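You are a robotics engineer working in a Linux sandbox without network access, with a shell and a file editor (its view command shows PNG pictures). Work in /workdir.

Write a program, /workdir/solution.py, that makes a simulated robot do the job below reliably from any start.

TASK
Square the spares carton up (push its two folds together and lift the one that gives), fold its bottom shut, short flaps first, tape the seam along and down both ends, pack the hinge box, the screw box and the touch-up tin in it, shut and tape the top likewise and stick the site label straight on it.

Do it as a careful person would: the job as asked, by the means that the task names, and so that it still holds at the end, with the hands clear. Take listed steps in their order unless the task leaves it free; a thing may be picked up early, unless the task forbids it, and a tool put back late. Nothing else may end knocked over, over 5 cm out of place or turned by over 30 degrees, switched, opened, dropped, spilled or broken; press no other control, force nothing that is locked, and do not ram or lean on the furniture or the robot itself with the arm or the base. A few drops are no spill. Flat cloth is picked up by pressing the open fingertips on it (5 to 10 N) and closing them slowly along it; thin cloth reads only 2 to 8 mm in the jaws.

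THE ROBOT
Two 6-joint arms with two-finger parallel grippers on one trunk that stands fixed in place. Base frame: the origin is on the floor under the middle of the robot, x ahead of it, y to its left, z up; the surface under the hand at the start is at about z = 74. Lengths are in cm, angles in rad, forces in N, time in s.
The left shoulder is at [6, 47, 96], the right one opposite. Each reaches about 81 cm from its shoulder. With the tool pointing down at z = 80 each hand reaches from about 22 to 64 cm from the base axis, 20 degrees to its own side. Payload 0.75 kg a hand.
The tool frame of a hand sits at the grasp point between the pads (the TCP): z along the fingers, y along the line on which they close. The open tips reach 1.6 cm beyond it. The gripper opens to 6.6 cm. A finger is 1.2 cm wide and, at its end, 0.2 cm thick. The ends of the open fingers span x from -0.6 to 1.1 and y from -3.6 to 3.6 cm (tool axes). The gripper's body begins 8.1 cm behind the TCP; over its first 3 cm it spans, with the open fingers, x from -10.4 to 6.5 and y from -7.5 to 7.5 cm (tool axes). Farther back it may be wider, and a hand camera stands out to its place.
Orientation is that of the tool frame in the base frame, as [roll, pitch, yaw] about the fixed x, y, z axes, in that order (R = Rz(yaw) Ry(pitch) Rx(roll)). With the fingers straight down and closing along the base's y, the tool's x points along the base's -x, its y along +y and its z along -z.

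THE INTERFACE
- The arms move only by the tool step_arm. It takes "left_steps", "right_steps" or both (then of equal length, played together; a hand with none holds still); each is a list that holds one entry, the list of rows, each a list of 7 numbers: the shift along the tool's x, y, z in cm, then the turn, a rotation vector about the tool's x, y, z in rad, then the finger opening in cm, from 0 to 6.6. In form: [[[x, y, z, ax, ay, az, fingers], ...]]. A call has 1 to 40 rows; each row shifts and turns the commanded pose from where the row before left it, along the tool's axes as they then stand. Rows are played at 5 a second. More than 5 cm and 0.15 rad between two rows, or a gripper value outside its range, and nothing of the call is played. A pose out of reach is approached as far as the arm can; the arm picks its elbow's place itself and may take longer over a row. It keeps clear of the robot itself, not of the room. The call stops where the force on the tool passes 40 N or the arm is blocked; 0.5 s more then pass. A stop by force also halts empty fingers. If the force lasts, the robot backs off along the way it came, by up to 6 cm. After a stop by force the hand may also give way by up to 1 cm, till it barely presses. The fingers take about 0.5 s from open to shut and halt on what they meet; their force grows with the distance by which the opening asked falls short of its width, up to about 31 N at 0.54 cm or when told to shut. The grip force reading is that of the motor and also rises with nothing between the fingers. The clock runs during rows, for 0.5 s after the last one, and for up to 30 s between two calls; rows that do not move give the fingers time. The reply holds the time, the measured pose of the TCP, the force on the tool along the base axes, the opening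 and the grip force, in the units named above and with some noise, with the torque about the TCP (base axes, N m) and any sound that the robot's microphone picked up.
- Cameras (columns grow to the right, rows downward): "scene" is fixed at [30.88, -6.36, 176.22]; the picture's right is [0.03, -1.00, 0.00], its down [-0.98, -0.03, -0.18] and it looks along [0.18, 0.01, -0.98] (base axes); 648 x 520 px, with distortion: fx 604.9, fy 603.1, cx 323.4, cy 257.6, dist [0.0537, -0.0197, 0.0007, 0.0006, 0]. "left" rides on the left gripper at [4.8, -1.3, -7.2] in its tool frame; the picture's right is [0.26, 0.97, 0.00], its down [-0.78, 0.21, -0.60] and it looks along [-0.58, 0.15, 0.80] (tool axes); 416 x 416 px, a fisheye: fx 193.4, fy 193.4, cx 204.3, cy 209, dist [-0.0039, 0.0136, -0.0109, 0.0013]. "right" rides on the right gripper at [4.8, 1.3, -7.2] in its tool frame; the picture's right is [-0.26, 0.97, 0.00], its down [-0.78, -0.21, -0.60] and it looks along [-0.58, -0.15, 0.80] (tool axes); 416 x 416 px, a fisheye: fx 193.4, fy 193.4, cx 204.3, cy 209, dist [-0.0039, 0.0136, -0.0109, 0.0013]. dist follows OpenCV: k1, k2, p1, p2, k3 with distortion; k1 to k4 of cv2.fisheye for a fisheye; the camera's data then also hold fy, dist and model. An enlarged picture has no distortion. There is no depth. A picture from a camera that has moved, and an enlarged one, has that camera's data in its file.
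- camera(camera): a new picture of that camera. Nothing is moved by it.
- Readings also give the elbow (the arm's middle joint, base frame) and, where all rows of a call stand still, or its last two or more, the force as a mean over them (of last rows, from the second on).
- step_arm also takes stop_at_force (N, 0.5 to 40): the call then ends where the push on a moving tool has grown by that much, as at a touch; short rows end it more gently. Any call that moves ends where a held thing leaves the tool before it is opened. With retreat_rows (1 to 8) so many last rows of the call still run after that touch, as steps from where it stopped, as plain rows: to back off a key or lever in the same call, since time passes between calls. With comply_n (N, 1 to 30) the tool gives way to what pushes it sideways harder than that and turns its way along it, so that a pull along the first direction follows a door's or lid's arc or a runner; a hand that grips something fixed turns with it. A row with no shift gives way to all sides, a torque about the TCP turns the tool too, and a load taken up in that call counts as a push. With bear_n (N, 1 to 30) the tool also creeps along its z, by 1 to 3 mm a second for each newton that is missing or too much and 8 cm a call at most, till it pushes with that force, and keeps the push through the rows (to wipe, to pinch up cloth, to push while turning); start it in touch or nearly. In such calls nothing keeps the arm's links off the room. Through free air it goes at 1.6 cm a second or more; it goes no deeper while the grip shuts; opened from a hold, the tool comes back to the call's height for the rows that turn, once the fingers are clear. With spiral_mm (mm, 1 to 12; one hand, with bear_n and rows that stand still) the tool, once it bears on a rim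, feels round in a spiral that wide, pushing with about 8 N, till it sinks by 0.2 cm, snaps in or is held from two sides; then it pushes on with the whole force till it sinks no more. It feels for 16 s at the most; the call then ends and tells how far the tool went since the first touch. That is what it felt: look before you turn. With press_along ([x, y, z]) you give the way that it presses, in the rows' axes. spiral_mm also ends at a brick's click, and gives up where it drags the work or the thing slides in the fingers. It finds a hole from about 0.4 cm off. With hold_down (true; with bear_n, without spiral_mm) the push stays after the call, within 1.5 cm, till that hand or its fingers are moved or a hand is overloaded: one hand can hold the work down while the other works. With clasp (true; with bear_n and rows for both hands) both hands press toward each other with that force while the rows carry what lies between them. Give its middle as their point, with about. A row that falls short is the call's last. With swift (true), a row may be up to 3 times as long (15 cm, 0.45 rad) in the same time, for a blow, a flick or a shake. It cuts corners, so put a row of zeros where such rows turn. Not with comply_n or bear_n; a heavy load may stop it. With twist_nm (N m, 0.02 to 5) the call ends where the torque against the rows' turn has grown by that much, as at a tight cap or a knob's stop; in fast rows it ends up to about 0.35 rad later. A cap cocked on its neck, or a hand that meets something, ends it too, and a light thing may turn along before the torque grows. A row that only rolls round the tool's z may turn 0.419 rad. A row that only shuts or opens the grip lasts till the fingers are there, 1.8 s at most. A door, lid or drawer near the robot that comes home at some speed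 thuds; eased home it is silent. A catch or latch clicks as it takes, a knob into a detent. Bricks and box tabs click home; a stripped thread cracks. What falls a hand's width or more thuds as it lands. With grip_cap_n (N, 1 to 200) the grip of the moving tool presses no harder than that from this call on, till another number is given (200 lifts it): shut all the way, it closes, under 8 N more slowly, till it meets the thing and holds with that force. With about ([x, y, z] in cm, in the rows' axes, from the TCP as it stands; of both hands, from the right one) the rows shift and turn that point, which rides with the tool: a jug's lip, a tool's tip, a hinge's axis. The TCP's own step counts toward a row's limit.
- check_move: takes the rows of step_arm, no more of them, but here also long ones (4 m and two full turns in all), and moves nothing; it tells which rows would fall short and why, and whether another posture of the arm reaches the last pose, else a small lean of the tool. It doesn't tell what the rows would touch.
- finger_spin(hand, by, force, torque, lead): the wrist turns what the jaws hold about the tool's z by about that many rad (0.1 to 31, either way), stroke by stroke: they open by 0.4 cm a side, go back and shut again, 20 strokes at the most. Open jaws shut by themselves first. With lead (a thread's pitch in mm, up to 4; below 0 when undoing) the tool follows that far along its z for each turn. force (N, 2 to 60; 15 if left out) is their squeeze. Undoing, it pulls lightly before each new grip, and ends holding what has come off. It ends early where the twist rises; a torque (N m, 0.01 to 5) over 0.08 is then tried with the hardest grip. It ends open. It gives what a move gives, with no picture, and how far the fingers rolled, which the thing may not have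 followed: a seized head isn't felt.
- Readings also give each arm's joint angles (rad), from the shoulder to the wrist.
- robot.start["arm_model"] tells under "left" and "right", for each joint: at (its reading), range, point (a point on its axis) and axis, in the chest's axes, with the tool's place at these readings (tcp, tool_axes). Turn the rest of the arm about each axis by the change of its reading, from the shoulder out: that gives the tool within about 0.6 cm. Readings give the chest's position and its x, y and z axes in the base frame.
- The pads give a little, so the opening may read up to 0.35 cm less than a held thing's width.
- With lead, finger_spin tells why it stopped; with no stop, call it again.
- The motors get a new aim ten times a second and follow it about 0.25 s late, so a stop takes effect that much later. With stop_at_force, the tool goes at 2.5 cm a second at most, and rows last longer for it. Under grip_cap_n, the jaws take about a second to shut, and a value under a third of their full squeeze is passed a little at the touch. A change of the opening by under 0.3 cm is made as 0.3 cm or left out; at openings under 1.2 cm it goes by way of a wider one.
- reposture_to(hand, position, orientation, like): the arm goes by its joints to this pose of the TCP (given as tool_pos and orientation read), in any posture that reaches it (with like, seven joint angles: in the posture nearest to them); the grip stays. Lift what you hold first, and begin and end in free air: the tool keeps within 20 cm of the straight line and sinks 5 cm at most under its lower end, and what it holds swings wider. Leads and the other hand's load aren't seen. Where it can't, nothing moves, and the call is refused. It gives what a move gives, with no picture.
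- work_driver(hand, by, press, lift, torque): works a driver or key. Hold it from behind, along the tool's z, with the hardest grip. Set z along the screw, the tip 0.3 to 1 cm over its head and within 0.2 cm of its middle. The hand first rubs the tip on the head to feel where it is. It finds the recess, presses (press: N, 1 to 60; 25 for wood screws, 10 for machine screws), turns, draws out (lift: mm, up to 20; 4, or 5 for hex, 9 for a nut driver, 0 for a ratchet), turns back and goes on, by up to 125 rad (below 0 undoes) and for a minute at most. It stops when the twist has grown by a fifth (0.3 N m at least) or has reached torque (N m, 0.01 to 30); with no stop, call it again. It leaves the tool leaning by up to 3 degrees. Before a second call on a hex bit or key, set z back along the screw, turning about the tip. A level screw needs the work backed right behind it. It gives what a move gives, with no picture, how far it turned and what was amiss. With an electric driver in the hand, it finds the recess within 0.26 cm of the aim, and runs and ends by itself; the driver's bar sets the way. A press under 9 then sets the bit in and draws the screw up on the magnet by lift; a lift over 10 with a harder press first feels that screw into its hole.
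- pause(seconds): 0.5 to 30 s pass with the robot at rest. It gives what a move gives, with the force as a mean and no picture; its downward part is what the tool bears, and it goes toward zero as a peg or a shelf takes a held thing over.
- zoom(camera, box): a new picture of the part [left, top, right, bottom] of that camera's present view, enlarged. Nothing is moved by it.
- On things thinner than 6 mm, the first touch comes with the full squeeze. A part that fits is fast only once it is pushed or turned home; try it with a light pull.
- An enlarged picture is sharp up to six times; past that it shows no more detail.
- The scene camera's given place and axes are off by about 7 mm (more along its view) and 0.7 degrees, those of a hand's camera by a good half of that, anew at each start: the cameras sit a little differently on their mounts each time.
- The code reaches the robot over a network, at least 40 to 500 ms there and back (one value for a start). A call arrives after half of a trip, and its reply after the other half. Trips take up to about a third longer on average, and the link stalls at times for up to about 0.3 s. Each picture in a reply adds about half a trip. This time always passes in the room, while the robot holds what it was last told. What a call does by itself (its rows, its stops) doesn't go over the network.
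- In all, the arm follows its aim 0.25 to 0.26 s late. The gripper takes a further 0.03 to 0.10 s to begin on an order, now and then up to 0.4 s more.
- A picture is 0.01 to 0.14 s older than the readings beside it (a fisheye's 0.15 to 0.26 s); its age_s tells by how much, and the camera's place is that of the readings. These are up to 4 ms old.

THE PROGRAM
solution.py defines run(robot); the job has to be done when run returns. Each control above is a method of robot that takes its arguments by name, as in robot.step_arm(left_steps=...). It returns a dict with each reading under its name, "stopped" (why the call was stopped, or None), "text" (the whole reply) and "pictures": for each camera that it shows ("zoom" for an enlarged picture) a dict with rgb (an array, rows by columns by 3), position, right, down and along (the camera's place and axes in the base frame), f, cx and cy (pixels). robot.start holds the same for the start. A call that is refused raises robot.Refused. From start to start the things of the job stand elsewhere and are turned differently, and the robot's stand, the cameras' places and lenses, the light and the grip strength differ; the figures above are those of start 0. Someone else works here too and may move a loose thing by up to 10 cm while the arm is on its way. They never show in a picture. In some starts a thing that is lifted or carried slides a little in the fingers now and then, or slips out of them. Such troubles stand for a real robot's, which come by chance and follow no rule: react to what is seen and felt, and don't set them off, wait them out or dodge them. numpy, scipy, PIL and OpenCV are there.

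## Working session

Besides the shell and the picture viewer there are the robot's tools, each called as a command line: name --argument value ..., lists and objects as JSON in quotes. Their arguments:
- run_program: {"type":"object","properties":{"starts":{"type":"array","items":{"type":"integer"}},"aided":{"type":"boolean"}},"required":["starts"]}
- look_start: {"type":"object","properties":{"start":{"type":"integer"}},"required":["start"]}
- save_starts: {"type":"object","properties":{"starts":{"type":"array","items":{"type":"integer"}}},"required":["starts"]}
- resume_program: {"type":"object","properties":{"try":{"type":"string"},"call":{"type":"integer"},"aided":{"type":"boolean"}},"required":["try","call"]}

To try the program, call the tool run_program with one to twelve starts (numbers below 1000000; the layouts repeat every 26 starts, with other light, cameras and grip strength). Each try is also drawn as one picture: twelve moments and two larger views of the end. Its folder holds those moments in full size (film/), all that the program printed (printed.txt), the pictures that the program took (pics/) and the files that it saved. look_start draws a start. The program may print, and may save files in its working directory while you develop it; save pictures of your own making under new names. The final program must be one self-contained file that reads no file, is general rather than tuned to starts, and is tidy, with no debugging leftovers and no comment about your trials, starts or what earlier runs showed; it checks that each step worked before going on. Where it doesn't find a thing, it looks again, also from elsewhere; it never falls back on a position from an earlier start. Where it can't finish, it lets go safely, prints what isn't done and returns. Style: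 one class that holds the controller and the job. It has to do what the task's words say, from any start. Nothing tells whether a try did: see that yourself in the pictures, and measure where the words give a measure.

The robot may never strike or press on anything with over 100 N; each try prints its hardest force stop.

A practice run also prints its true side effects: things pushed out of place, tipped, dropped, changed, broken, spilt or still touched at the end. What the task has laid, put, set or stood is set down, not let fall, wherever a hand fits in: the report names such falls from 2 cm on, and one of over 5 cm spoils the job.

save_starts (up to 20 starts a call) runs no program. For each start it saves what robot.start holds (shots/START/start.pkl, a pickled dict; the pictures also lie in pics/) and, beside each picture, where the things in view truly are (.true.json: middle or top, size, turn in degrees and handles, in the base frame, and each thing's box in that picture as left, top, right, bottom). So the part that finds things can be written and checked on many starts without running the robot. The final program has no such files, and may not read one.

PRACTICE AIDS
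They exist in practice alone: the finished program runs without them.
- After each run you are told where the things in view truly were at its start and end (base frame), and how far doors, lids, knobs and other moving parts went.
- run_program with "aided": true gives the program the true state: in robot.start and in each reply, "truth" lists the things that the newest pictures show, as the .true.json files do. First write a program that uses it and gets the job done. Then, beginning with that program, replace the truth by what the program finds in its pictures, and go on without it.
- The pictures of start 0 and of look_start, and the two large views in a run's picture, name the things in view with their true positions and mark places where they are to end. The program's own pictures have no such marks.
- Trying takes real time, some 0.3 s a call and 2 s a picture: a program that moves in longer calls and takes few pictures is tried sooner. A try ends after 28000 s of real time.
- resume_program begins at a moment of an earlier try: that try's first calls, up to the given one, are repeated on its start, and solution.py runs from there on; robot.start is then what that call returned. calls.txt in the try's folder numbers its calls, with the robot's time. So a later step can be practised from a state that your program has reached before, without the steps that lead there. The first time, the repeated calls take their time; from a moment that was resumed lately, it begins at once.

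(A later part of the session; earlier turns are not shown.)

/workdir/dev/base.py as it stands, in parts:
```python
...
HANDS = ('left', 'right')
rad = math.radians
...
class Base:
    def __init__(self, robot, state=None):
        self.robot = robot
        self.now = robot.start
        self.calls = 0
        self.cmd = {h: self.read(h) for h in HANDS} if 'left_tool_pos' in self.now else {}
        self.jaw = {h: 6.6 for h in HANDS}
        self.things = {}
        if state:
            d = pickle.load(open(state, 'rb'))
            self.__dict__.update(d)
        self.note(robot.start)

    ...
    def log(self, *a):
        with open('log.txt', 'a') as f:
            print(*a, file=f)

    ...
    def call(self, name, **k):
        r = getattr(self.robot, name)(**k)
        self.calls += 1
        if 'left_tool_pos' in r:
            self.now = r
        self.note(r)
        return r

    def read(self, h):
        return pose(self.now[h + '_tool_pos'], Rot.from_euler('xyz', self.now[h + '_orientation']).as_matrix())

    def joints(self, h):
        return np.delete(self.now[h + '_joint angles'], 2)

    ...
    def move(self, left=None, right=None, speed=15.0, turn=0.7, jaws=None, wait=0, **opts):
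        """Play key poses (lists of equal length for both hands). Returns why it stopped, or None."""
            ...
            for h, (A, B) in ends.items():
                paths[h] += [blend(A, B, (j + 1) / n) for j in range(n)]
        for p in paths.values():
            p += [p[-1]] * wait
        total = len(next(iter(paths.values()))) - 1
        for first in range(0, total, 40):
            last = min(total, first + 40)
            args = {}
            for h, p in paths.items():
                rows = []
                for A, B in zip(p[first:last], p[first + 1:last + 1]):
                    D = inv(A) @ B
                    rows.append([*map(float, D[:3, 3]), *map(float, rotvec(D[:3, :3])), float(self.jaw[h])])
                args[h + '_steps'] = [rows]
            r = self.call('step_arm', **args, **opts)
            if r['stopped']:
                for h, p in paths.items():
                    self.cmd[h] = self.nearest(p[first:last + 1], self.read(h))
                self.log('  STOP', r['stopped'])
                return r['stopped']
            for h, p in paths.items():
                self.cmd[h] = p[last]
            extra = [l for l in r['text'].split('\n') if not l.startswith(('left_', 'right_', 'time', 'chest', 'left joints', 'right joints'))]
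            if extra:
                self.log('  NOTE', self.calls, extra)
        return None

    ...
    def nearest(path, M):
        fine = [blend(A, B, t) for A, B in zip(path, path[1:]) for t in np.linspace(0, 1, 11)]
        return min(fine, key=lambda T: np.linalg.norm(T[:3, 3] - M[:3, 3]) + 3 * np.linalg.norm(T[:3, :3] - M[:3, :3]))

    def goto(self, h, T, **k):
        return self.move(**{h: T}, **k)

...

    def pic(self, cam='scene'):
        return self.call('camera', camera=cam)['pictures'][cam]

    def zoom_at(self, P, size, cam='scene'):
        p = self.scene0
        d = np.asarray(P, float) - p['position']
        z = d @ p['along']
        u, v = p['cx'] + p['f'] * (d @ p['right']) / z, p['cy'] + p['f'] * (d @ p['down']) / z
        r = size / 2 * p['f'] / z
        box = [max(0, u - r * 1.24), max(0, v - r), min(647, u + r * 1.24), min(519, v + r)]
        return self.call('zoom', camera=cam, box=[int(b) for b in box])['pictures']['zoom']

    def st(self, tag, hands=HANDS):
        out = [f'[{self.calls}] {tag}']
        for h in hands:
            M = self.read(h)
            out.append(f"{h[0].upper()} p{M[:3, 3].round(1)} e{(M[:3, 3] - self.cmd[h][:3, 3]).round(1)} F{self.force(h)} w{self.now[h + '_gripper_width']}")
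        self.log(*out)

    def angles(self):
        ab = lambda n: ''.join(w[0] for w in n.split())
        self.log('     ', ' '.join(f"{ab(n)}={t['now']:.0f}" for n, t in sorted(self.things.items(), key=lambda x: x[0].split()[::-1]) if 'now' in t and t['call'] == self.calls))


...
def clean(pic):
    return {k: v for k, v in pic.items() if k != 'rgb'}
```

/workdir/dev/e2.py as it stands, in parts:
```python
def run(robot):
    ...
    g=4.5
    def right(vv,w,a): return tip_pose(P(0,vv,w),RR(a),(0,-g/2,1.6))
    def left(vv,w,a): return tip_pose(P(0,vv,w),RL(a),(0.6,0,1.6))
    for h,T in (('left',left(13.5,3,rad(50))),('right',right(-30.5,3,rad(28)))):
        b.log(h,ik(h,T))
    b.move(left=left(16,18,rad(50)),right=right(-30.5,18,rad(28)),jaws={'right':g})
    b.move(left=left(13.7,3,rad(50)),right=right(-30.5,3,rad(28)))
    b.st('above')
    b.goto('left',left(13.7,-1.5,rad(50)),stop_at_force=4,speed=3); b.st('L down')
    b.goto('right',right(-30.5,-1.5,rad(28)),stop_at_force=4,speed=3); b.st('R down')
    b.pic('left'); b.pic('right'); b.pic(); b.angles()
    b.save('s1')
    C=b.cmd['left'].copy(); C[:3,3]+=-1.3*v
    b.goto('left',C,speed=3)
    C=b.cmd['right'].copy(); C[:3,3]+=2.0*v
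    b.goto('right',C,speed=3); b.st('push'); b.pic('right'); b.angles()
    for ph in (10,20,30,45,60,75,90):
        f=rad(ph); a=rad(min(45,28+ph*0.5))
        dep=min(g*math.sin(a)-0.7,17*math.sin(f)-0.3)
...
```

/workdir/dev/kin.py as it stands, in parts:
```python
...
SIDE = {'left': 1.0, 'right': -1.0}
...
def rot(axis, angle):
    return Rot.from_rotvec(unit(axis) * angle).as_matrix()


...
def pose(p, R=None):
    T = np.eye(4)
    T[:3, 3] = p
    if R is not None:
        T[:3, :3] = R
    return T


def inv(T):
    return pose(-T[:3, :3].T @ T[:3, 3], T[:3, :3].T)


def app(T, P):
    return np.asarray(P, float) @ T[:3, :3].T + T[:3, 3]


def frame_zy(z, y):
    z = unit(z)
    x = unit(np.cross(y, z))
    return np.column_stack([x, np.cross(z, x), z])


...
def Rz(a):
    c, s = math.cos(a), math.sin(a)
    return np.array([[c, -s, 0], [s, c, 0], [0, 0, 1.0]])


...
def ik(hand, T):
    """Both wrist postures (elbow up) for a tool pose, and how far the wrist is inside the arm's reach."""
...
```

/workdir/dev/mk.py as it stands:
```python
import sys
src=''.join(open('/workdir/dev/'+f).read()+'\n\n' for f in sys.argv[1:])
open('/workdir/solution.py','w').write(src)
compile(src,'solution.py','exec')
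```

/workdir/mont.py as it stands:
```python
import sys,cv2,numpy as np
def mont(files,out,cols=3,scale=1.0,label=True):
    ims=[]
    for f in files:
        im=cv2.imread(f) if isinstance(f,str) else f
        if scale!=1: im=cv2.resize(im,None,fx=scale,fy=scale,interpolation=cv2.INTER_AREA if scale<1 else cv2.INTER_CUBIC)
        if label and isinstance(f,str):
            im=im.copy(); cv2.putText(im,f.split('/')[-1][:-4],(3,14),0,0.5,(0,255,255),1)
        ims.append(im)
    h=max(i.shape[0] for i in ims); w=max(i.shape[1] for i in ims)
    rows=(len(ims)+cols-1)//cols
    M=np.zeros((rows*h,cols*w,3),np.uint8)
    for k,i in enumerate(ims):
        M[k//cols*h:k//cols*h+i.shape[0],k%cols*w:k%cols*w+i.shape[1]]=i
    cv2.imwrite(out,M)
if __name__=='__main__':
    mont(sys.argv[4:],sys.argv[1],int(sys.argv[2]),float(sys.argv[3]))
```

```bash
cd /workdir; cut -c1-220 runs/005_start3/log.txt; ls runs/005_start3/pics/*.png | xargs -n1 basename | tr '\n' ' '; python3 mont.py /tmp/a.png 3 0.9 $(ls runs/005_start3/pics/*.png | tail -n +4 | head -6)
```

```text
left ([array([ 0.53,  0.85,  1.44,  1.15,  0.92, -2.03]), array([ 0.53,  0.85,  1.44, -1.99, -0.92,  1.11])], 11.279350135482495)
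right ([array([ 0.09,  0.27,  2.36,  0.97,  0.58, -0.55]), array([ 0.09,  0.27,  2.36, -2.17, -0.58,  2.6 ])], 32.18728260347064)
[2] above L p[45.4  7.8 78.6] e[0.  0.3 0.1] F[-4.7  3.3  2.9] w6.59 R p[ 36.5 -34.9  79.8] e[0.3 0.4 0.3] F[ 1.1 -0.1  1.4] w4.49
  STOP stopped in row 3 (left hand): the force on the tool changed by as much as was asked; the commanded pose now lies on the row's line, as far along as the tool got
[3] L down L p[45.5  7.5 78.2] e[ 0.1 -0.1 -0. ] F[ 4.8 -2.8  0.9] w6.59 R p[ 36.5 -34.9  79.7] e[0.3 0.4 0.3] F[-0.2 -0.9 -0.6] w4.49
  STOP stopped in row 7 (right hand): the force on the tool changed by as much as was asked; the commanded pose now lies on the row's line, as far along as the tool got
[4] R down L p[45.4  7.5 78.2] e[ 0.1 -0.1 -0. ] F[ 2.3 -2.1 -0.3] w6.59 R p[ 36.5 -34.9  76.8] e[0.3 0.4 0. ] F[0.5 0.5 1.9] w4.45
      bbf=0 lbf=0 rbf=-0 btf=0 ltf=0 rtf=-0 bw=178 lw=2 rw=2
saved s1 call 7
[9] push L p[45.1  6.4 78.6] e[0.1 0.1 0.3] F[-5.7  3.5  3.2] w6.59 R p[ 36.7 -32.9  77. ] e[0.1 0.4 0.2] F[-3.1 -1.2  1.7] w4.49
      bbf=0 fbf=0 lbf=0 rbf=-0 btf=0 ftf=0 ltf=0 bw=178 lw=2 rw=2
[11] phi 10 L p[45.1  6.4 78.6] e[0.1 0.1 0.3] F[-5.3  2.5  3. ] w6.59 R p[ 37.1 -32.6  77.8] e[ 0.4  0.4 -0.2] F[ 3.2 -0.1 -3.6] w4.52
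      bbf=0 fbf=-0 lbf=0 rbf=-0 btf=0 ftf=0 ltf=0 bw=178 lw=2 rw=2
[13] phi 20 L p[45.1  6.4 78.6] e[0.1 0.1 0.3] F[-5.3  4.2  2.7] w6.59 R p[ 37.3 -31.6  80.4] e[ 0.4  0.4 -0.2] F[ 4.6  1.2 -3.7] w4.49
      bbf=0 fbf=-0 lbf=0 rbf=-0 btf=0 ftf=0 ltf=0 bw=178 lw=2 rw=2
[15] phi 30 L p[45.1  6.4 78.6] e[0.1 0.1 0.3] F[-5.   3.6  3.5] w6.59 R p[ 37.4 -30.2  82.8] e[ 0.1  0.1 -0.4] F[ 1.5  0.4 -2.8] w4.49
      bbf=0 fbf=-0 lbf=0 rbf=-0 btf=0 ftf=0 ltf=0 bw=178 lw=2 rw=2
[17] phi 45 L p[45.1  6.4 78.6] e[0.1 0.1 0.3] F[-4.7  3.   3.2] w6.59 R p[ 37.8 -27.6  86. ] e[-0.1 -0.  -0.5] F[ 0.   0.4 -3.3] w4.49
      bbf=0 fbf=-0 lbf=0 rbf=-0 btf=0 ftf=0 ltf=0 bw=178 lw=2 rw=2
[19] phi 60 L p[45.1  6.4 78.6] e[0.1 0.1 0.3] F[-4.7  3.3  2.6] w6.59 R p[ 38.2 -25.2  88.6] e[-0.2 -0.  -0.6] F[-0.5 -0.2 -4. ] w4.49
      bbf=0 fbf=-0 lbf=0 rbf=-0 btf=0 ftf=0 ltf=0 bw=178 lw=2 rw=2
[21] phi 75 L p[45.1  6.4 78.6] e[0.1 0.1 0.3] F[-5.   3.8  2.8] w6.59 R p[ 39.  -22.   90.4] e[-0.1 -0.1 -0.5] F[-0.6 -0.7 -2.6] w4.49
      bbf=0 fbf=-0 lbf=0 btf=0 ftf=0 ltf=0 bw=178 lw=2 rw=2
[23] phi 90 L p[45.1  6.4 78.6] e[0.1 0.1 0.3] F[-4.9  2.5  1.6] w6.59 R p[ 39.8 -18.3  91.7] e[-0.  -0.1  0.1] F[-4.5 -2.1  0.1] w4.49
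      bbf=0 fbf=-0 lbf=0 btf=0 ftf=0 ltf=0 bw=178 lw=2 rw=2
saved s2 call 24
[25] released L p[45.1  6.4 78.6] e[0.1 0.1 0.3] F[-5.3  4.4  3.8] w6.59 R p[ 38.5 -25.9  96.3] e[ 0.3  0.1 -0.2] F[ 5.2  2.3 -1.5] w4.49
      bbf=0 fbf=-0 lbf=0 btf=0 ftf=0 ltf=0 bw=178 lw=2 rw=2
      bbf=0 fbf=-0 lbf=0 btf=0 ftf=0 ltf=0 bw=178 lw=2 rw=2
000_left.png 000_right.png 000_scene.png 006_left.png 007_right.png 008_scene.png 011_right.png 013_scene.png 015_scene.png 017_scene.png 019_scene.png 021_scene.png 023_scene.png 025_scene.png 027_scene.png 030_scene.png 
```

View /tmp/a.png

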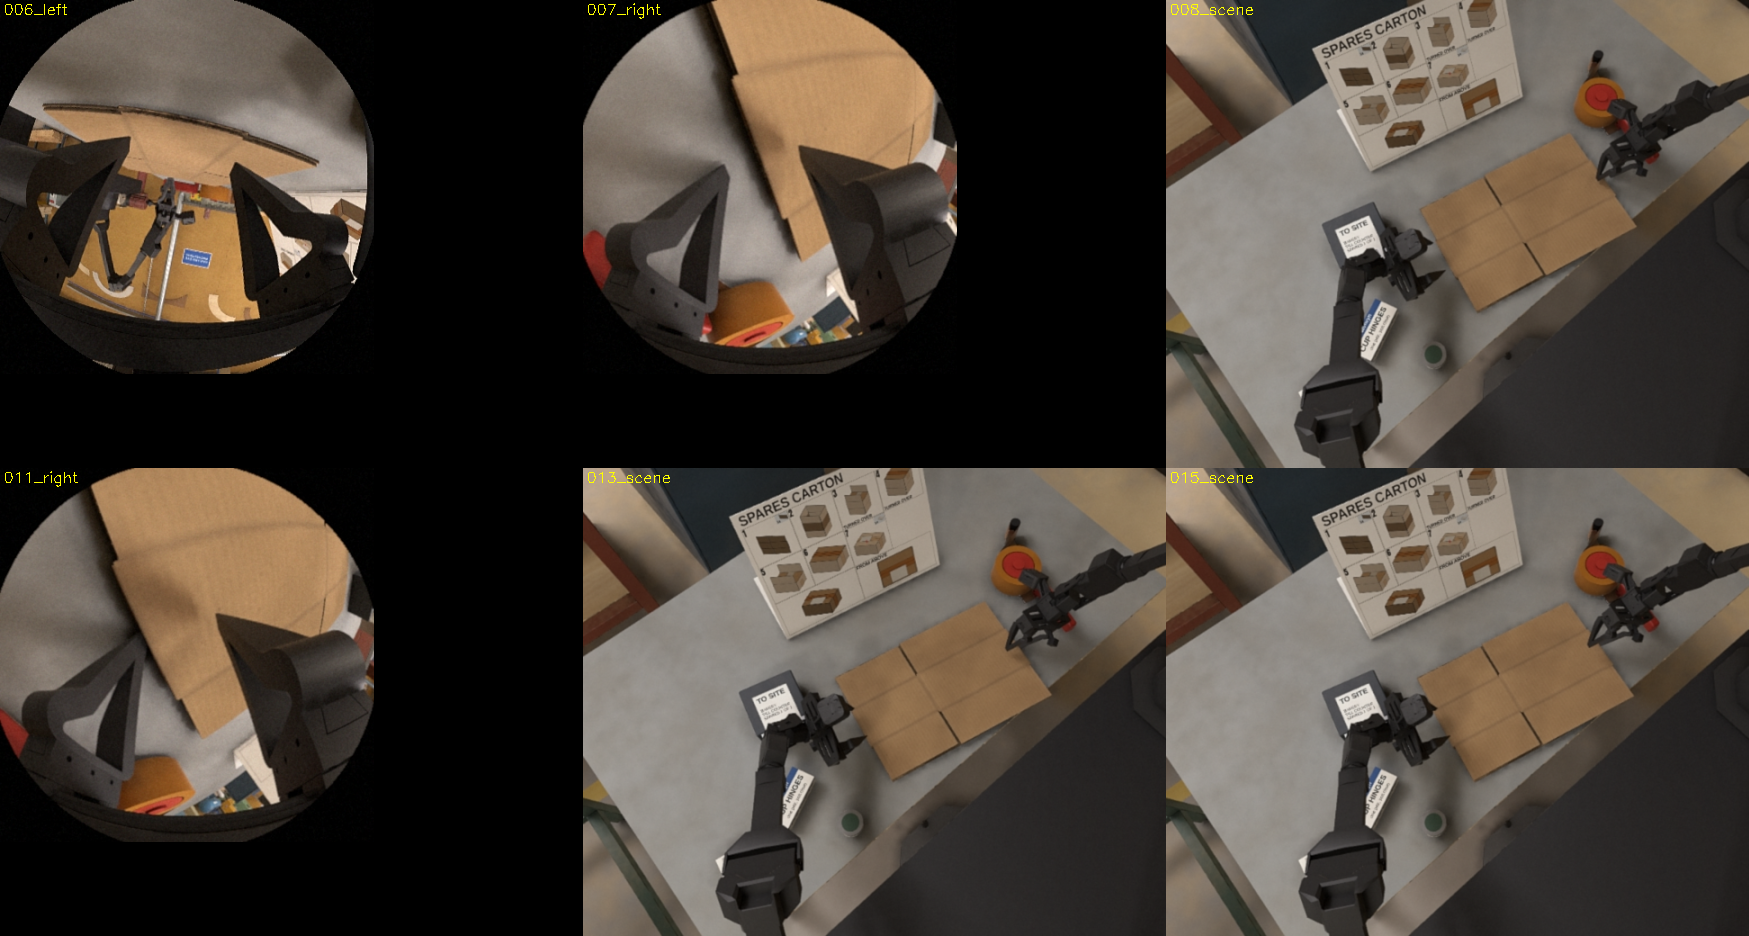

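```bash
cd /workdir/dev; python3 - <<'EOF'
s=open('e2.py').read()
s=s.replace("b.goto('left',left(13.7,-1.5,rad(50)),stop_at_force=4,speed=3); b.st('L down')\n    b.goto('right',right(-30.5,-1.5,rad(28)),stop_at_force=4,speed=3); b.st('R down')",
"b.move(left=left(13.7,-1.0,rad(50)),right=right(-30.5,-0.7,rad(28)),speed=3); b.st('down')")
s=s.replace("b.pic('left'); b.pic('right'); b.pic(); b.angles()","b.pic('left'); b.pic('right'); b.angles()")
s=s.replace("+=2.0*v","+=2.4*v")
open('e2.py','w').write(s)
EOF
python3 mk.py kin.py base.py e2.py
```

```text
(no output)
```

run_program --starts '[3]' --aided true

```text
start 3: the program ran to its end; ended at 37 s after 26 calls; force stops 1, the hardest at 40 N; side effects: site label feed is still touched; picture: runs/006_start3/film.png
truly, at the start (base frame, cm): spares carton middle [42.2, -6.6, 74.2], turned -102.0 degrees; hinge box middle [42.3, 26.4, 75.8], turned -65.0 degrees; spares carton inside top [37.9, -5.7, 82.8], turned -102.0 degrees; screw box middle [38.9, 41.5, 75.9], turned 171.0 degrees; touch-up tin middle [30.3, 20.3, 76.0], turned 22.0 degrees; site label middle [56.5, 17.7, 81.5], turned -104.0 degrees; label feeder middle [59.1, 17.0, 77.7], turned -104.0 degrees; spares carton left bottom flap middle [34.2, -1.3, 74.9], turned to 0.0 degrees (shut 90.0, open 0.0); spares carton front bottom flap middle [33.1, -4.7, 74.2], turned to 0.0 degrees (shut 90.0, open 0.0); spares carton left wall middle [43.0, -3.2, 74.9], turned to 2.0 degrees (shut 90.0, open 0.0); spares carton back bottom flap middle [29.6, -21.3, 75.2], turned to 0.0 degrees (shut 90.0, open 0.0); spares carton back wall middle [38.7, -23.2, 75.2], turned to 178.0 degrees (shut 90.0, open 0.0); spares carton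 left top flap middle [51.8, -5.0, 74.9], turned to 0.0 degrees (shut 90.0, open 0.0); spares carton front top flap middle [51.4, -8.5, 74.2], turned to 0.0 degrees (shut 90.0, open 0.0); spares carton back top flap middle [47.9, -25.2, 75.2], turned to 0.0 degrees (shut 90.0, open 0.0)
truly, at the end (base frame, cm): spares carton middle [42.4, -6.3, 74.2], turned -102.0 degrees; hinge box middle [42.3, 26.4, 75.8], turned -65.0 degrees; spares carton inside top [38.0, -5.4, 82.9], turned -102.0 degrees; screw box middle [38.9, 41.5, 75.9], turned 171.0 degrees; touch-up tin middle [30.3, 20.3, 76.0], turned 22.0 degrees; site label middle [56.5, 17.7, 81.5], turned -104.0 degrees; spares carton left wall middle [43.1, -2.8, 74.9], turned to 2.0 degrees (shut 90.0, open 0.0); spares carton left top flap middle [51.9, -4.6, 74.9], turned to 0.0 degrees (shut 90.0, open 0.0); spares carton left bottom flap middle [34.3, -1.0, 74.9], turned to 0.0 degrees (shut 90.0, open 0.0); spares carton front top flap middle [51.6, -8.2, 74.2], turned to -0.0 degrees (shut 90.0, open 0.0); spares carton front bottom flap middle [33.2, -4.4, 74.2], turned to -0.0 degrees (shut 90.0, open 0.0); label feeder middle [59.1, 17.0, 77.7], turned -104.0 degrees; spares carton back wall middle [39.0, -22.9, 75.2], turned to 178.0 degrees (shut 90.0, open 0.0); spares carton back top flap middle [48.2, -24.8, 75.2], turned to 0.0 degrees (shut 90.0, open 0.0); spares carton back bottom flap middle [29.8, -21.1, 75.2], turned to 0.0 degrees (shut 90.0, open 0.0); red tape gun middle [46.8, -47.6, 76.9], turned -12.0 degrees
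truly, parts that move: spares carton left bottom flap turns from 90 (shut) to 0 (open) degrees: 0 at the start, 0 to 0 on the way, 0 at the end; spares carton front bottom flap turns from 90 (shut) to 0 (open) degrees: 0 at the start, 0 to 0 on the way, -0 at the end; spares carton left wall turns from 90 (shut) to 0 (open) degrees: 2 at the start, 2 to 2 on the way, 2 at the end; spares carton back bottom flap turns from 90 (shut) to 0 (open) degrees: 0 at the start, 0 to 0 on the way, 0 at the end; spares carton back wall turns from 90 (shut) to 0 (open) degrees: 178 at the start, 178 to 178 on the way, 178 at the end; spares carton left top flap turns from 90 (shut) to 0 (open) degrees: 0 at the start, 0 to 0 on the way, 0 at the end; spares carton front top flap turns from 90 (shut) to 0 (open) degrees: 0 at the start, 0 to 0 on the way, -0 at the end; spares carton back top flap turns from 90 (shut) to 0 (open) degrees: 0 at the start, 0 to 0 on the way, 0 at the end
```

```bash
cd /workdir; cat > last.sh <<'EOF'
#!/bin/bash
# usage: last.sh [cols scale first count] : log of newest run + montage /tmp/a.png
d=$(ls -dt /workdir/runs/* | head -1); echo $d
cut -c1-200 $d/log.txt | tail -${5:-60}; grep -A12 Traceback $d/printed.txt
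python3 /workdir/mont.py /tmp/a.png ${1:-4} ${2:-0.7} $(ls $d/pics/*.png | grep -v '/000_' | tail -n +${3:-1} | head -${4:-12})
EOF
chmod +x last.sh; ./last.sh
```

```text
/workdir/runs/006_start3
left ([array([ 0.53,  0.85,  1.44,  1.15,  0.92, -2.03]), array([ 0.53,  0.85,  1.44, -1.99, -0.92,  1.11])], 11.279350135482495)
right ([array([ 0.09,  0.27,  2.36,  0.97,  0.58, -0.55]), array([ 0.09,  0.27,  2.36, -2.17, -0.58,  2.6 ])], 32.18728260347064)
[2] above L p[45.4  7.8 78.6] e[0.  0.3 0.1] F[-4.7  3.3  2.9] w6.59 R p[ 36.5 -34.9  79.8] e[0.3 0.4 0.3] F[ 1.1 -0.1  1.4] w4.49
[3] down L p[45.4  6.5 77. ] e[ 0.1 -1.1  2.5] F[-14.7   9.2  25. ] w6.59 R p[ 36.5 -34.9  76.8] e[0.2 0.4 1. ] F[-13.5  -8.2  33.3] w4.41
      bbf=0 lbf=0 rbf=-0 btf=0 ftf=0 ltf=0 rtf=-0 bw=178 lw=2 rw=2
saved s1 call 5
  STOP stopped in row 3 (left hand): the force on the tool passed its limit at 40 N (the readings are from after the stop); the commanded pose is now the measured one
  NOTE 7 ['stops so far: 1, the hardest at 40 N']
[7] push L p[45.6  6.2 77.2] e[ 0.6 -0.1  2.7] F[ 2.5 -1.2 -0.3] w6.59 R p[ 36.7 -32.6  77. ] e[-0.   0.3  1.2] F[-3.1 -1.1  2.9] w4.49
      bbf=0 fbf=0 lbf=0 rbf=-0 btf=0 ftf=0 ltf=0 bw=178 lw=2
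  NOTE 9 ['stops so far: 1, the hardest at 40 N']
[9] phi 10 L p[45.6  6.2 77.2] e[ 0.6 -0.1  2.7] F[ 1.1 -1.1  0.6] w6.59 R p[ 37.1 -32.7  78.8] e[0.3 0.2 0.8] F[ 3.4  0.1 -4.2] w4.49
      bbf=0 fbf=-0 lbf=0 rbf=-0 btf=0 ftf=-0 ltf=0 bw=178 lw=2
  NOTE 11 ['stops so far: 1, the hardest at 40 N']
[11] phi 20 L p[45.6  6.2 77.2] e[ 0.6 -0.1  2.7] F[ 2.7 -0.8  1. ] w6.59 R p[ 37.3 -31.7  81.5] e[0.3 0.2 0.8] F[ 4.5  0.6 -2.6] w4.49
      bbf=0 fbf=-0 lbf=0 rbf=-0 btf=0 ftf=-0 ltf=0 bw=178 lw=2
  NOTE 13 ['stops so far: 1, the hardest at 40 N']
[13] phi 30 L p[45.6  6.2 77.2] e[ 0.6 -0.1  2.7] F[ 0.5 -1.3  1.3] w6.59 R p[ 37.6 -30.5  83.9] e[ 0.3 -0.1  0.7] F[ 4.2  0.1 -3.1] w4.49
      bbf=0 fbf=-0 lbf=0 rbf=-0 btf=0 ftf=-0 ltf=0 bw=178 lw=2
  NOTE 15 ['stops so far: 1, the hardest at 40 N']
[15] phi 45 L p[45.6  6.2 77.2] e[ 0.6 -0.1  2.7] F[ 0.6 -1.3  0.9] w6.59 R p[ 37.9 -27.8  87. ] e[ 0.  -0.2  0.5] F[-0.5  0.2 -3.5] w4.49
      bbf=0 fbf=-0 lbf=0 rbf=-0 btf=0 ftf=-0 ltf=0 bw=178 lw=2
  NOTE 17 ['stops so far: 1, the hardest at 40 N']
[17] phi 60 L p[45.6  6.2 77.2] e[ 0.6 -0.1  2.7] F[ 2.  -1.5  1.4] w6.59 R p[ 38.4 -25.4  89.7] e[ 0.  -0.3  0.4] F[ 0.1 -0.4 -4. ] w4.49
      bbf=0 fbf=-0 lbf=0 rbf=-0 btf=0 ftf=-0 ltf=0 bw=178 lw=2
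  NOTE 19 ['stops so far: 1, the hardest at 40 N']
[19] phi 75 L p[45.6  6.2 77.2] e[ 0.6 -0.1  2.7] F[ 1.8 -1.4  0.5] w6.59 R p[ 39.3 -22.3  91.7] e[ 0.2 -0.4  0.7] F[-0.6 -1.1 -2.3] w4.49
      bbf=0 fbf=-0 lbf=0 rbf=-0 btf=0 ftf=-0 ltf=0 bw=178 lw=2
  NOTE 21 ['stops so far: 1, the hardest at 40 N']
[21] phi 90 L p[45.6  6.2 77.2] e[ 0.6 -0.1  2.7] F[ 0.9 -0.9  0.7] w6.59 R p[ 40.1 -18.7  92.8] e[ 0.3 -0.4  1.3] F[-4.6 -2.3  0. ] w4.49
      bbf=0 fbf=-0 lbf=0 rbf=-0 btf=0 ftf=-0 ltf=0 bw=178 lw=2
saved s2 call 22
  NOTE 23 ['stops so far: 1, the hardest at 40 N']
[23] released L p[45.6  6.2 77.2] e[ 0.6 -0.1  2.7] F[ 1.2 -0.4  0.8] w6.59 R p[ 38.7 -26.3  97.5] e[ 0.5 -0.3  0.9] F[ 5.7  1.5 -1.6] w4.49
      bbf=0 fbf=-0 lbf=0 rbf=-0 btf=0 ftf=-0 ltf=0 bw=178 lw=2
      bbf=0 fbf=-0 lbf=0 rbf=-0 btf=0 ftf=-0 ltf=0 bw=178 lw=2
```

View /tmp/a.png

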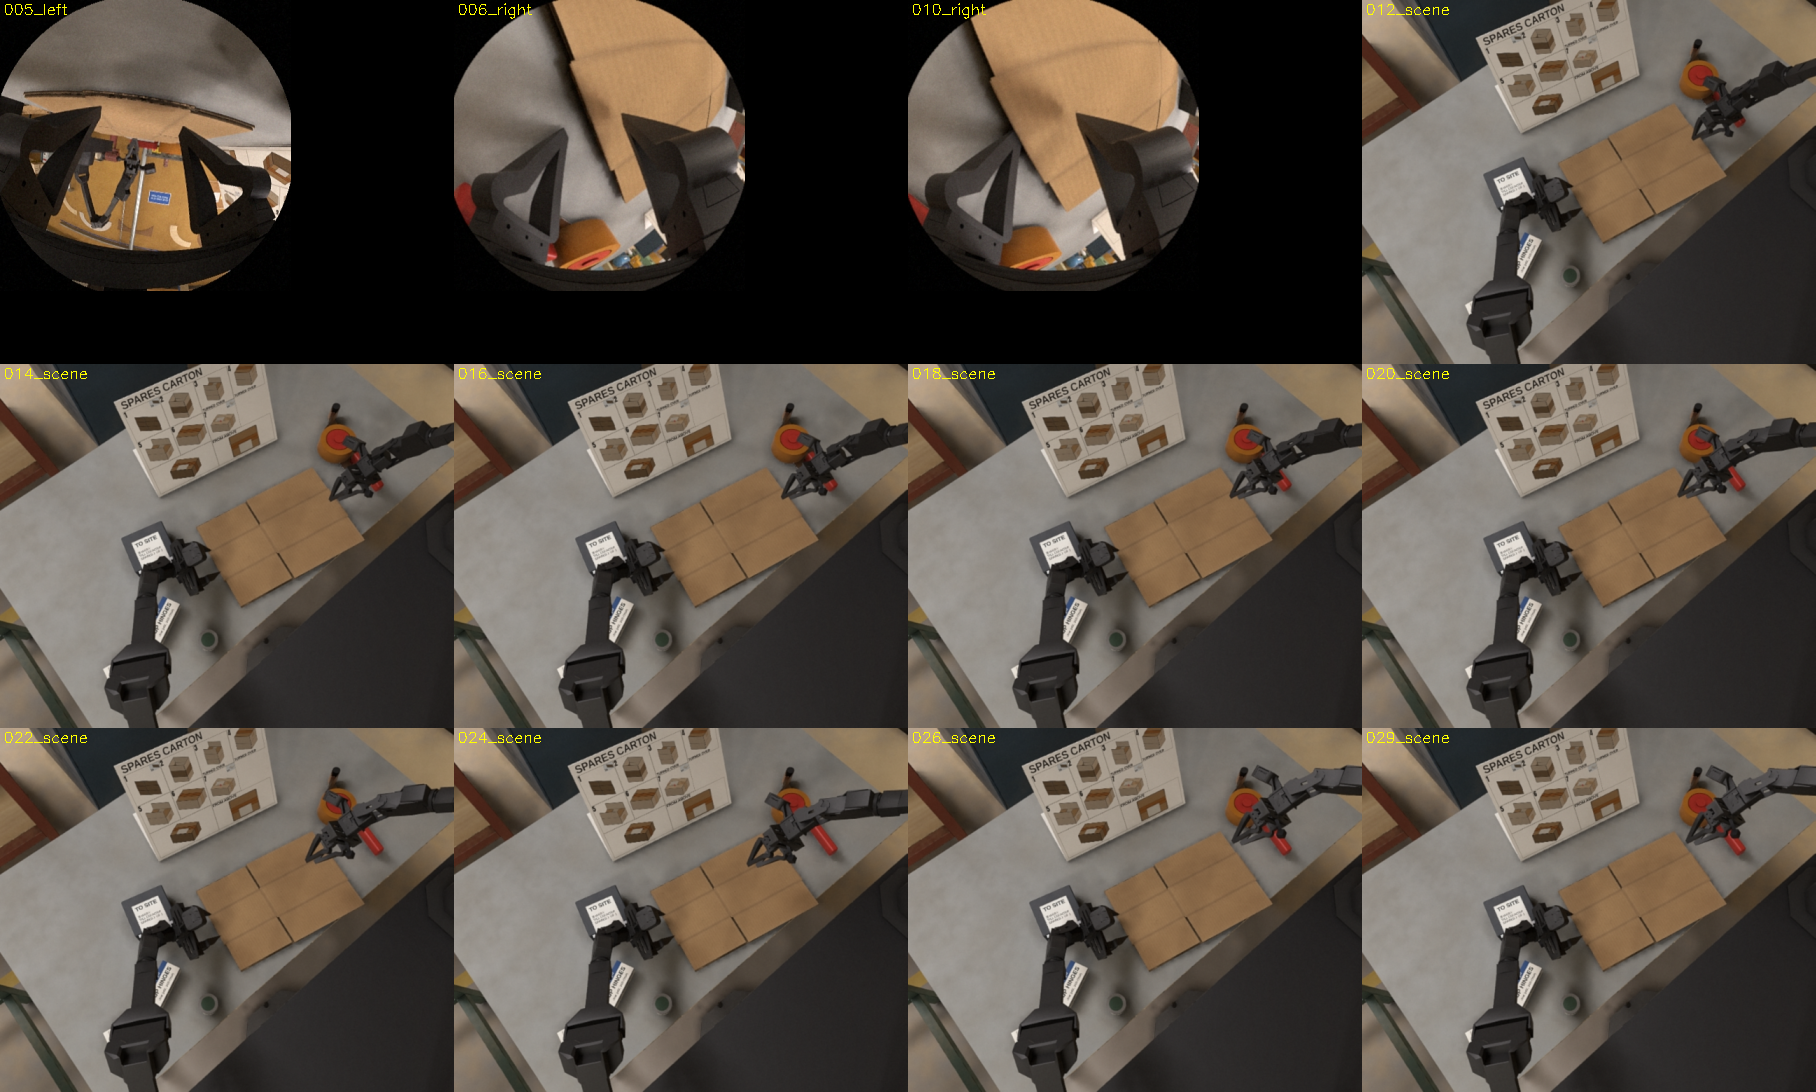

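```bash
cd /workdir/dev
python3 - <<'EOF'
s=open('base.py').read()
s=s.replace("""                for h, p in paths.items():
                    self.cmd[h] = self.nearest(p[first:last + 1], self.read(h))
""","""                for h, p in paths.items():
                    self.cmd[h] = self.nearest(p[first:last + 1], self.read(h))
                if 'now the measured one' in r['stopped']:
                    self.cmd = {h: self.read(h) for h in HANDS}
""").replace("'left joints', 'right joints'))","'left joints', 'right joints', 'stops so far'))")
s=s.replace("""    def pic(self, cam='scene'):
        return self.call('camera', camera=cam)['pictures'][cam]
""","""    def keep(self, cam, p):
        os.makedirs('dump', exist_ok=True)
        pickle.dump(dict(pic=p, cam=cam, now={k: v for k, v in self.now.items() if k != 'pictures'}, things=self.things, cmd=self.cmd),
                    open(f'dump/{self.calls:04d}_{cam}.pkl', 'wb'))
        return p

    def pic(self, cam='scene'):
        return self.keep(cam, self.call('camera', camera=cam)['pictures'][cam])
""").replace("return self.call('zoom', camera=cam, box=[int(b) for b in box])['pictures']['zoom']","return self.keep('zoom', self.call('zoom', camera=cam, box=[int(b) for b in box])['pictures']['zoom'])")
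open('base.py','w').write(s)
EOF
cat > e3.py <<'EOF'
def run(robot):
    b=Base(robot); b.scene0=clean(robot.start['pictures']['scene'])
    D=frame_zy(-Z,Y)
    t=b.things['inside']; O=np.array(t['top'])+[4.5,0,0]
    b.move(left=pose([30,40,105],D),right=pose([36,-30,105],D))
    b.pic()
    if abs(b.scene0['position'][0]-30.88)<0.1:
        for R,g in ((frame_zy(Y,-X),6.6),(frame_zy(Y,-X),0.0),(frame_zy(Y,-Z),0.0)):
            b.move(right=pose([40,0,105],R),jaws={'right':g},wait=2); b.st('shape'); b.log(b.joints('right'))
            b.zoom_at([40,-10,105],26)
        b.move(right=pose([36,-25,100],D),jaws={'right':6.6})
    rng=np.random.default_rng(1)
    for h in ('right','left'):
        s=SIDE[h]; n=0
        while n<12:
            p=np.array([rng.uniform(32,50),rng.uniform(-35,0) if h=='right' else rng.uniform(-12,10),rng.uniform(86,96)])
            R=rot(X,-s*rng.uniform(0,0.9))@rot(Y,rng.uniform(-0.5,0.2))@Rz(rng.uniform(-0.8,0.8))@D
            T=pose(p,R); qs,sp=ik(h,T)
            if sp<2 or qs[0][4]<0.4 or abs(qs[0][3])>1.7: continue
            n+=1
            b.goto(h,T,wait=2,speed=20); b.pic(h)
        b.goto(h,pose([30,40*s,105],D))
EOF
python3 mk.py kin.py base.py e3.py
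```

```text
(no output)
```

run_program --starts '[0,26]' --aided true

```text
start 0: the program ran to its end; ended at 62 s after 59 calls; force stops 0; side effects: none; picture: runs/007_start0/film.png
truly, at the start (base frame, cm): hinge box middle [45.9, 22.0, 75.8], turned -91.0 degrees; spares carton inside top [45.5, -11.5, 82.8], turned -90.0 degrees; screw box middle [46.3, 9.3, 75.9], turned -115.0 degrees; touch-up tin middle [33.6, 8.6, 76.0], turned -113.0 degrees; site label middle [60.5, 13.0, 81.5], turned -90.0 degrees; spares carton left bottom flap middle [41.0, -8.0, 74.9], turned to 0.0 degrees (shut 90.0, open 0.0); spares carton front bottom flap middle [40.6, -11.5, 74.2], turned to 0.0 degrees (shut 90.0, open 0.0); spares carton back bottom flap middle [40.6, -28.5, 75.2], turned to 0.0 degrees (shut 90.0, open 0.0); spares carton left wall middle [50.0, -8.0, 74.9], turned to 2.0 degrees (shut 90.0, open 0.0); spares carton back wall middle [50.0, -28.5, 75.2], turned to 178.0 degrees (shut 90.0, open 0.0); label feeder middle [63.1, 13.0, 77.7], turned -90.0 degrees; spares carton left top flap middle [59.0, -8.0, 74.9], turned to 0.0 degrees (shut 90.0, open 0.0); spares carton front top flap middle [59.4, -11.5, 74.2], turned to 0.0 degrees (shut 90.0, open 0.0); spares carton back top flap middle [59.4, -28.5, 75.2], turned to 0.0 degrees (shut 90.0, open 0.0)
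truly, at the end (base frame, cm): spares carton middle [50.0, -11.5, 74.2], turned -90.0 degrees; hinge box middle [45.9, 22.0, 75.8], turned -91.0 degrees; spares carton inside top [45.5, -11.5, 82.8], turned -90.0 degrees; screw box middle [46.3, 9.3, 75.9], turned -115.0 degrees; touch-up tin middle [33.6, 8.6, 76.0], turned -113.0 degrees; site label middle [60.5, 13.0, 81.5], turned -90.0 degrees; spares carton left top flap middle [59.0, -8.0, 74.9], turned to 0.0 degrees (shut 90.0, open 0.0); spares carton left wall middle [50.0, -8.0, 74.9], turned to 2.0 degrees (shut 90.0, open 0.0); label feeder middle [63.1, 13.0, 77.7], turned -90.0 degrees; spares carton front top flap middle [59.4, -11.5, 74.2], turned to 0.0 degrees (shut 90.0, open 0.0); spares carton left bottom flap middle [41.0, -8.0, 74.9], turned to 0.0 degrees (shut 90.0, open 0.0); spares carton front bottom flap middle [40.6, -11.5, 74.2], turned to 0.0 degrees (shut 90.0, open 0.0); spares carton back top flap middle [59.4, -28.5, 75.2], turned to 0.0 degrees (shut 90.0, open 0.0); carton leaflet middle [84.9, -20.0, 87.3], turned -90.0 degrees; spares carton back wall middle [50.0, -28.5, 75.2], turned to 178.0 degrees (shut 90.0, open 0.0); spares carton back bottom flap middle [40.6, -28.5, 75.2], turned to 0.0 degrees (shut 90.0, open 0.0)
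truly, parts that move: spares carton left bottom flap turns from 90 (shut) to 0 (open) degrees: 0 at the start, 0 to 0 on the way, 0 at the end; spares carton front bottom flap turns from 90 (shut) to 0 (open) degrees: 0 at the start, 0 to 0 on the way, 0 at the end; spares carton back bottom flap turns from 90 (shut) to 0 (open) degrees: 0 at the start, 0 to 0 on the way, 0 at the end; spares carton left wall turns from 90 (shut) to 0 (open) degrees: 2 at the start, 2 to 2 on the way, 2 at the end; spares carton back wall turns from 90 (shut) to 0 (open) degrees: 178 at the start, 178 to 178 on the way, 178 at the end; spares carton left top flap turns from 90 (shut) to 0 (open) degrees: 0 at the start, 0 to 0 on the way, 0 at the end; spares carton front top flap turns from 90 (shut) to 0 (open) degrees: 0 at the start, 0 to 0 on the way, 0 at the end; spares carton back top flap turns from 90 (shut) to 0 (open) degrees: 0 at the start, 0 to 0 on the way, 0 at the end

start 26: the program ran to its end; ended at 64 s after 52 calls; force stops 0; side effects: none; picture: runs/007_start26/film.png
truly, at the start (base frame, cm): spares carton middle [50.0, -11.5, 74.2], turned -90.0 degrees; hinge box middle [45.9, 22.0, 75.8], turned -91.0 degrees; spares carton inside top [45.5, -11.5, 82.8], turned -90.0 degrees; screw box middle [46.3, 9.3, 75.9], turned -115.0 degrees; touch-up tin middle [33.6, 8.6, 76.0], turned -113.0 degrees; site label middle [60.5, 13.0, 81.5], turned -90.0 degrees; spares carton back bottom flap middle [40.6, -28.5, 75.2], turned to 0.0 degrees (shut 90.0, open 0.0); spares carton back wall middle [50.0, -28.5, 75.2], turned to 178.0 degrees (shut 90.0, open 0.0); spares carton front bottom flap middle [40.6, -11.5, 74.2], turned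 to 0.0 degrees (shut 90.0, open 0.0); spares carton left bottom flap middle [41.0, -8.0, 74.9], turned to 0.0 degrees (shut 90.0, open 0.0); spares carton left wall middle [50.0, -8.0, 74.9], turned to 2.0 degrees (shut 90.0, open 0.0); spares carton back top flap middle [59.4, -28.5, 75.2], turned to 0.0 degrees (shut 90.0, open 0.0); spares carton front top flap middle [59.4, -11.5, 74.2], turned to 0.0 degrees (shut 90.0, open 0.0); spares carton left top flap middle [59.0, -8.0, 74.9], turned to 0.0 degrees (shut 90.0, open 0.0); label feeder middle [63.1, 13.0, 77.7], turned -90.0 degrees; red tape gun middle [50.9, -53.3, 76.9], turned 5.0 degrees
truly, at the end (base frame, cm): spares carton middle [50.0, -11.5, 74.2], turned -90.0 degrees; hinge box middle [45.9, 22.0, 75.8], turned -91.0 degrees; spares carton inside top [45.5, -11.5, 82.8], turned -90.0 degrees; screw box middle [46.3, 9.3, 75.9], turned -115.0 degrees; touch-up tin middle [33.6, 8.6, 76.0], turned -113.0 degrees; site label middle [60.5, 13.0, 81.5], turned -90.0 degrees; spares carton back bottom flap middle [40.6, -28.5, 75.2], turned to 0.0 degrees (shut 90.0, open 0.0); spares carton back wall middle [50.0, -28.5, 75.2], turned to 178.0 degrees (shut 90.0, open 0.0); red tape gun middle [50.9, -53.3, 76.9], turned 5.0 degrees; spares carton front bottom flap middle [40.6, -11.5, 74.2], turned to 0.0 degrees (shut 90.0, open 0.0); spares carton back top flap middle [59.4, -28.5, 75.2], turned to 0.0 degrees (shut 90.0, open 0.0); spares carton left bottom flap middle [41.0, -8.0, 74.9], turned to 0.0 degrees (shut 90.0, open 0.0)
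truly, parts that move: spares carton back bottom flap turns from 90 (shut) to 0 (open) degrees: 0 at the start, 0 to 0 on the way, 0 at the end; spares carton back wall turns from 90 (shut) to 0 (open) degrees: 178 at the start, 178 to 178 on the way, 178 at the end; spares carton front bottom flap turns from 90 (shut) to 0 (open) degrees: 0 at the start, 0 to 0 on the way, 0 at the end; spares carton left bottom flap turns from 90 (shut) to 0 (open) degrees: 0 at the start, 0 to 0 on the way, 0 at the end; spares carton left wall turns from 90 (shut) to 0 (open) degrees: 2 at the start, 2 to 2 on the way, 2 at the end; spares carton back top flap turns from 90 (shut) to 0 (open) degrees: 0 at the start, 0 to 0 on the way, 0 at the end; spares carton front top flap turns from 90 (shut) to 0 (open) degrees: 0 at the start, 0 to 0 on the way, 0 at the end; spares carton left top flap turns from 90 (shut) to 0 (open) degrees: 0 at the start, 0 to 0 on the way, 0 at the end
```

```bash
cd /workdir/dev; cat > viz.py <<'EOF'
from kin import *
import cv2,pickle,glob,sys
sys.path.insert(0,'/workdir')
from mont import mont
np.set_printoptions(precision=2,suppress=True,linewidth=200)
def camT(p): return pose(p['position'],Rot.from_matrix(np.column_stack([p['right'],p['down'],p['along']])).as_matrix())
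def project(p,P,T=None):
    d=app(inv(camT(p) if T is None else T),np.atleast_2d(P))
    f,fy=p['f'],p.get('fy',p['f'])
    if p.get('model')=='fisheye':
        r=np.hypot(d[:,0],d[:,1])+1e-9; th=np.arctan2(r,d[:,2]); k=p['dist']
        s=th*(1+k[0]*th**2+k[1]*th**4+k[2]*th**6+k[3]*th**8)/r
        x,y=d[:,0]*s,d[:,1]*s
    else:
        x,y=d[:,0]/d[:,2],d[:,1]/d[:,2]
        if 'dist' in p:
            k1,k2,p1,p2,k3=p['dist']; r2=x*x+y*y; s=1+k1*r2+k2*r2**2+k3*r2**3
            x,y=x*s+2*p1*x*y+p2*(r2+2*x*x),y*s+p1*(r2+2*y*y)+2*p2*x*y
    return np.column_stack([p['cx']+f*x,p['cy']+fy*y])
def meas(s,h): return pose(s[h+'_tool_pos'],Rot.from_euler('xyz',s[h+'_orientation']).as_matrix())
def load(f): return pickle.load(open(f,'rb'))
def bgr(p): return np.ascontiguousarray(p['rgb'][...,::-1])
def rectify(p,T,xr,yr,res,Tc=None):
    xs=np.arange(xr[0],xr[1],1/res); ys=np.arange(yr[0],yr[1],1/res)
    gx,gy=np.meshgrid(xs,ys); P=app(T,np.stack([gx.ravel(),gy.ravel(),0*gx.ravel()],1))
    uv=project(p,P,Tc).astype(np.float32).reshape(*gx.shape,2)
    return cv2.remap(bgr(p),uv[...,0],uv[...,1],cv2.INTER_CUBIC)
def grid(im,xr,yr,res,step=2):
    ov=im.copy()
    for x in np.arange(math.ceil(xr[0]/step)*step,xr[1],step):
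        u=int((x-xr[0])*res); cv2.line(ov,(u,0),(u,im.shape[0]),(0,255,0),1); cv2.putText(im,f'{x:g}',(u+1,10),0,0.35,(0,255,255),1)
    for y in np.arange(math.ceil(yr[0]/step)*step,yr[1],step):
        v=int((y-yr[0])*res); cv2.line(ov,(0,v),(im.shape[1],v),(0,255,0),1); cv2.putText(im,f'{y:g}',(0,v-1),0,0.35,(0,255,255),1)
    return cv2.addWeighted(im,0.8,ov,0.2,0)
EOF
python3 - <<'EOF'
from viz import *
fs=sorted(glob.glob('../runs/007_start0/dump/*zoom.pkl')); ims=[]
for i,f in enumerate(fs):
    d=load(f); T=meas(d['now'],'right')
    A=np.column_stack([Z,Y,-X]) if i<2 else np.column_stack([Z,X,Y])
    im=rectify(d['pic'],T@pose([0,0,0],A),(-24,4),(-12,12),22)
    im=np.clip(255*(im/255.)**0.6,0,255).astype(np.uint8)
    ims.append(grid(im,(-24,4),(-12,12),22))
mont(ims,'/tmp/a.png',3)
EOF
```

```text
(no output)
```

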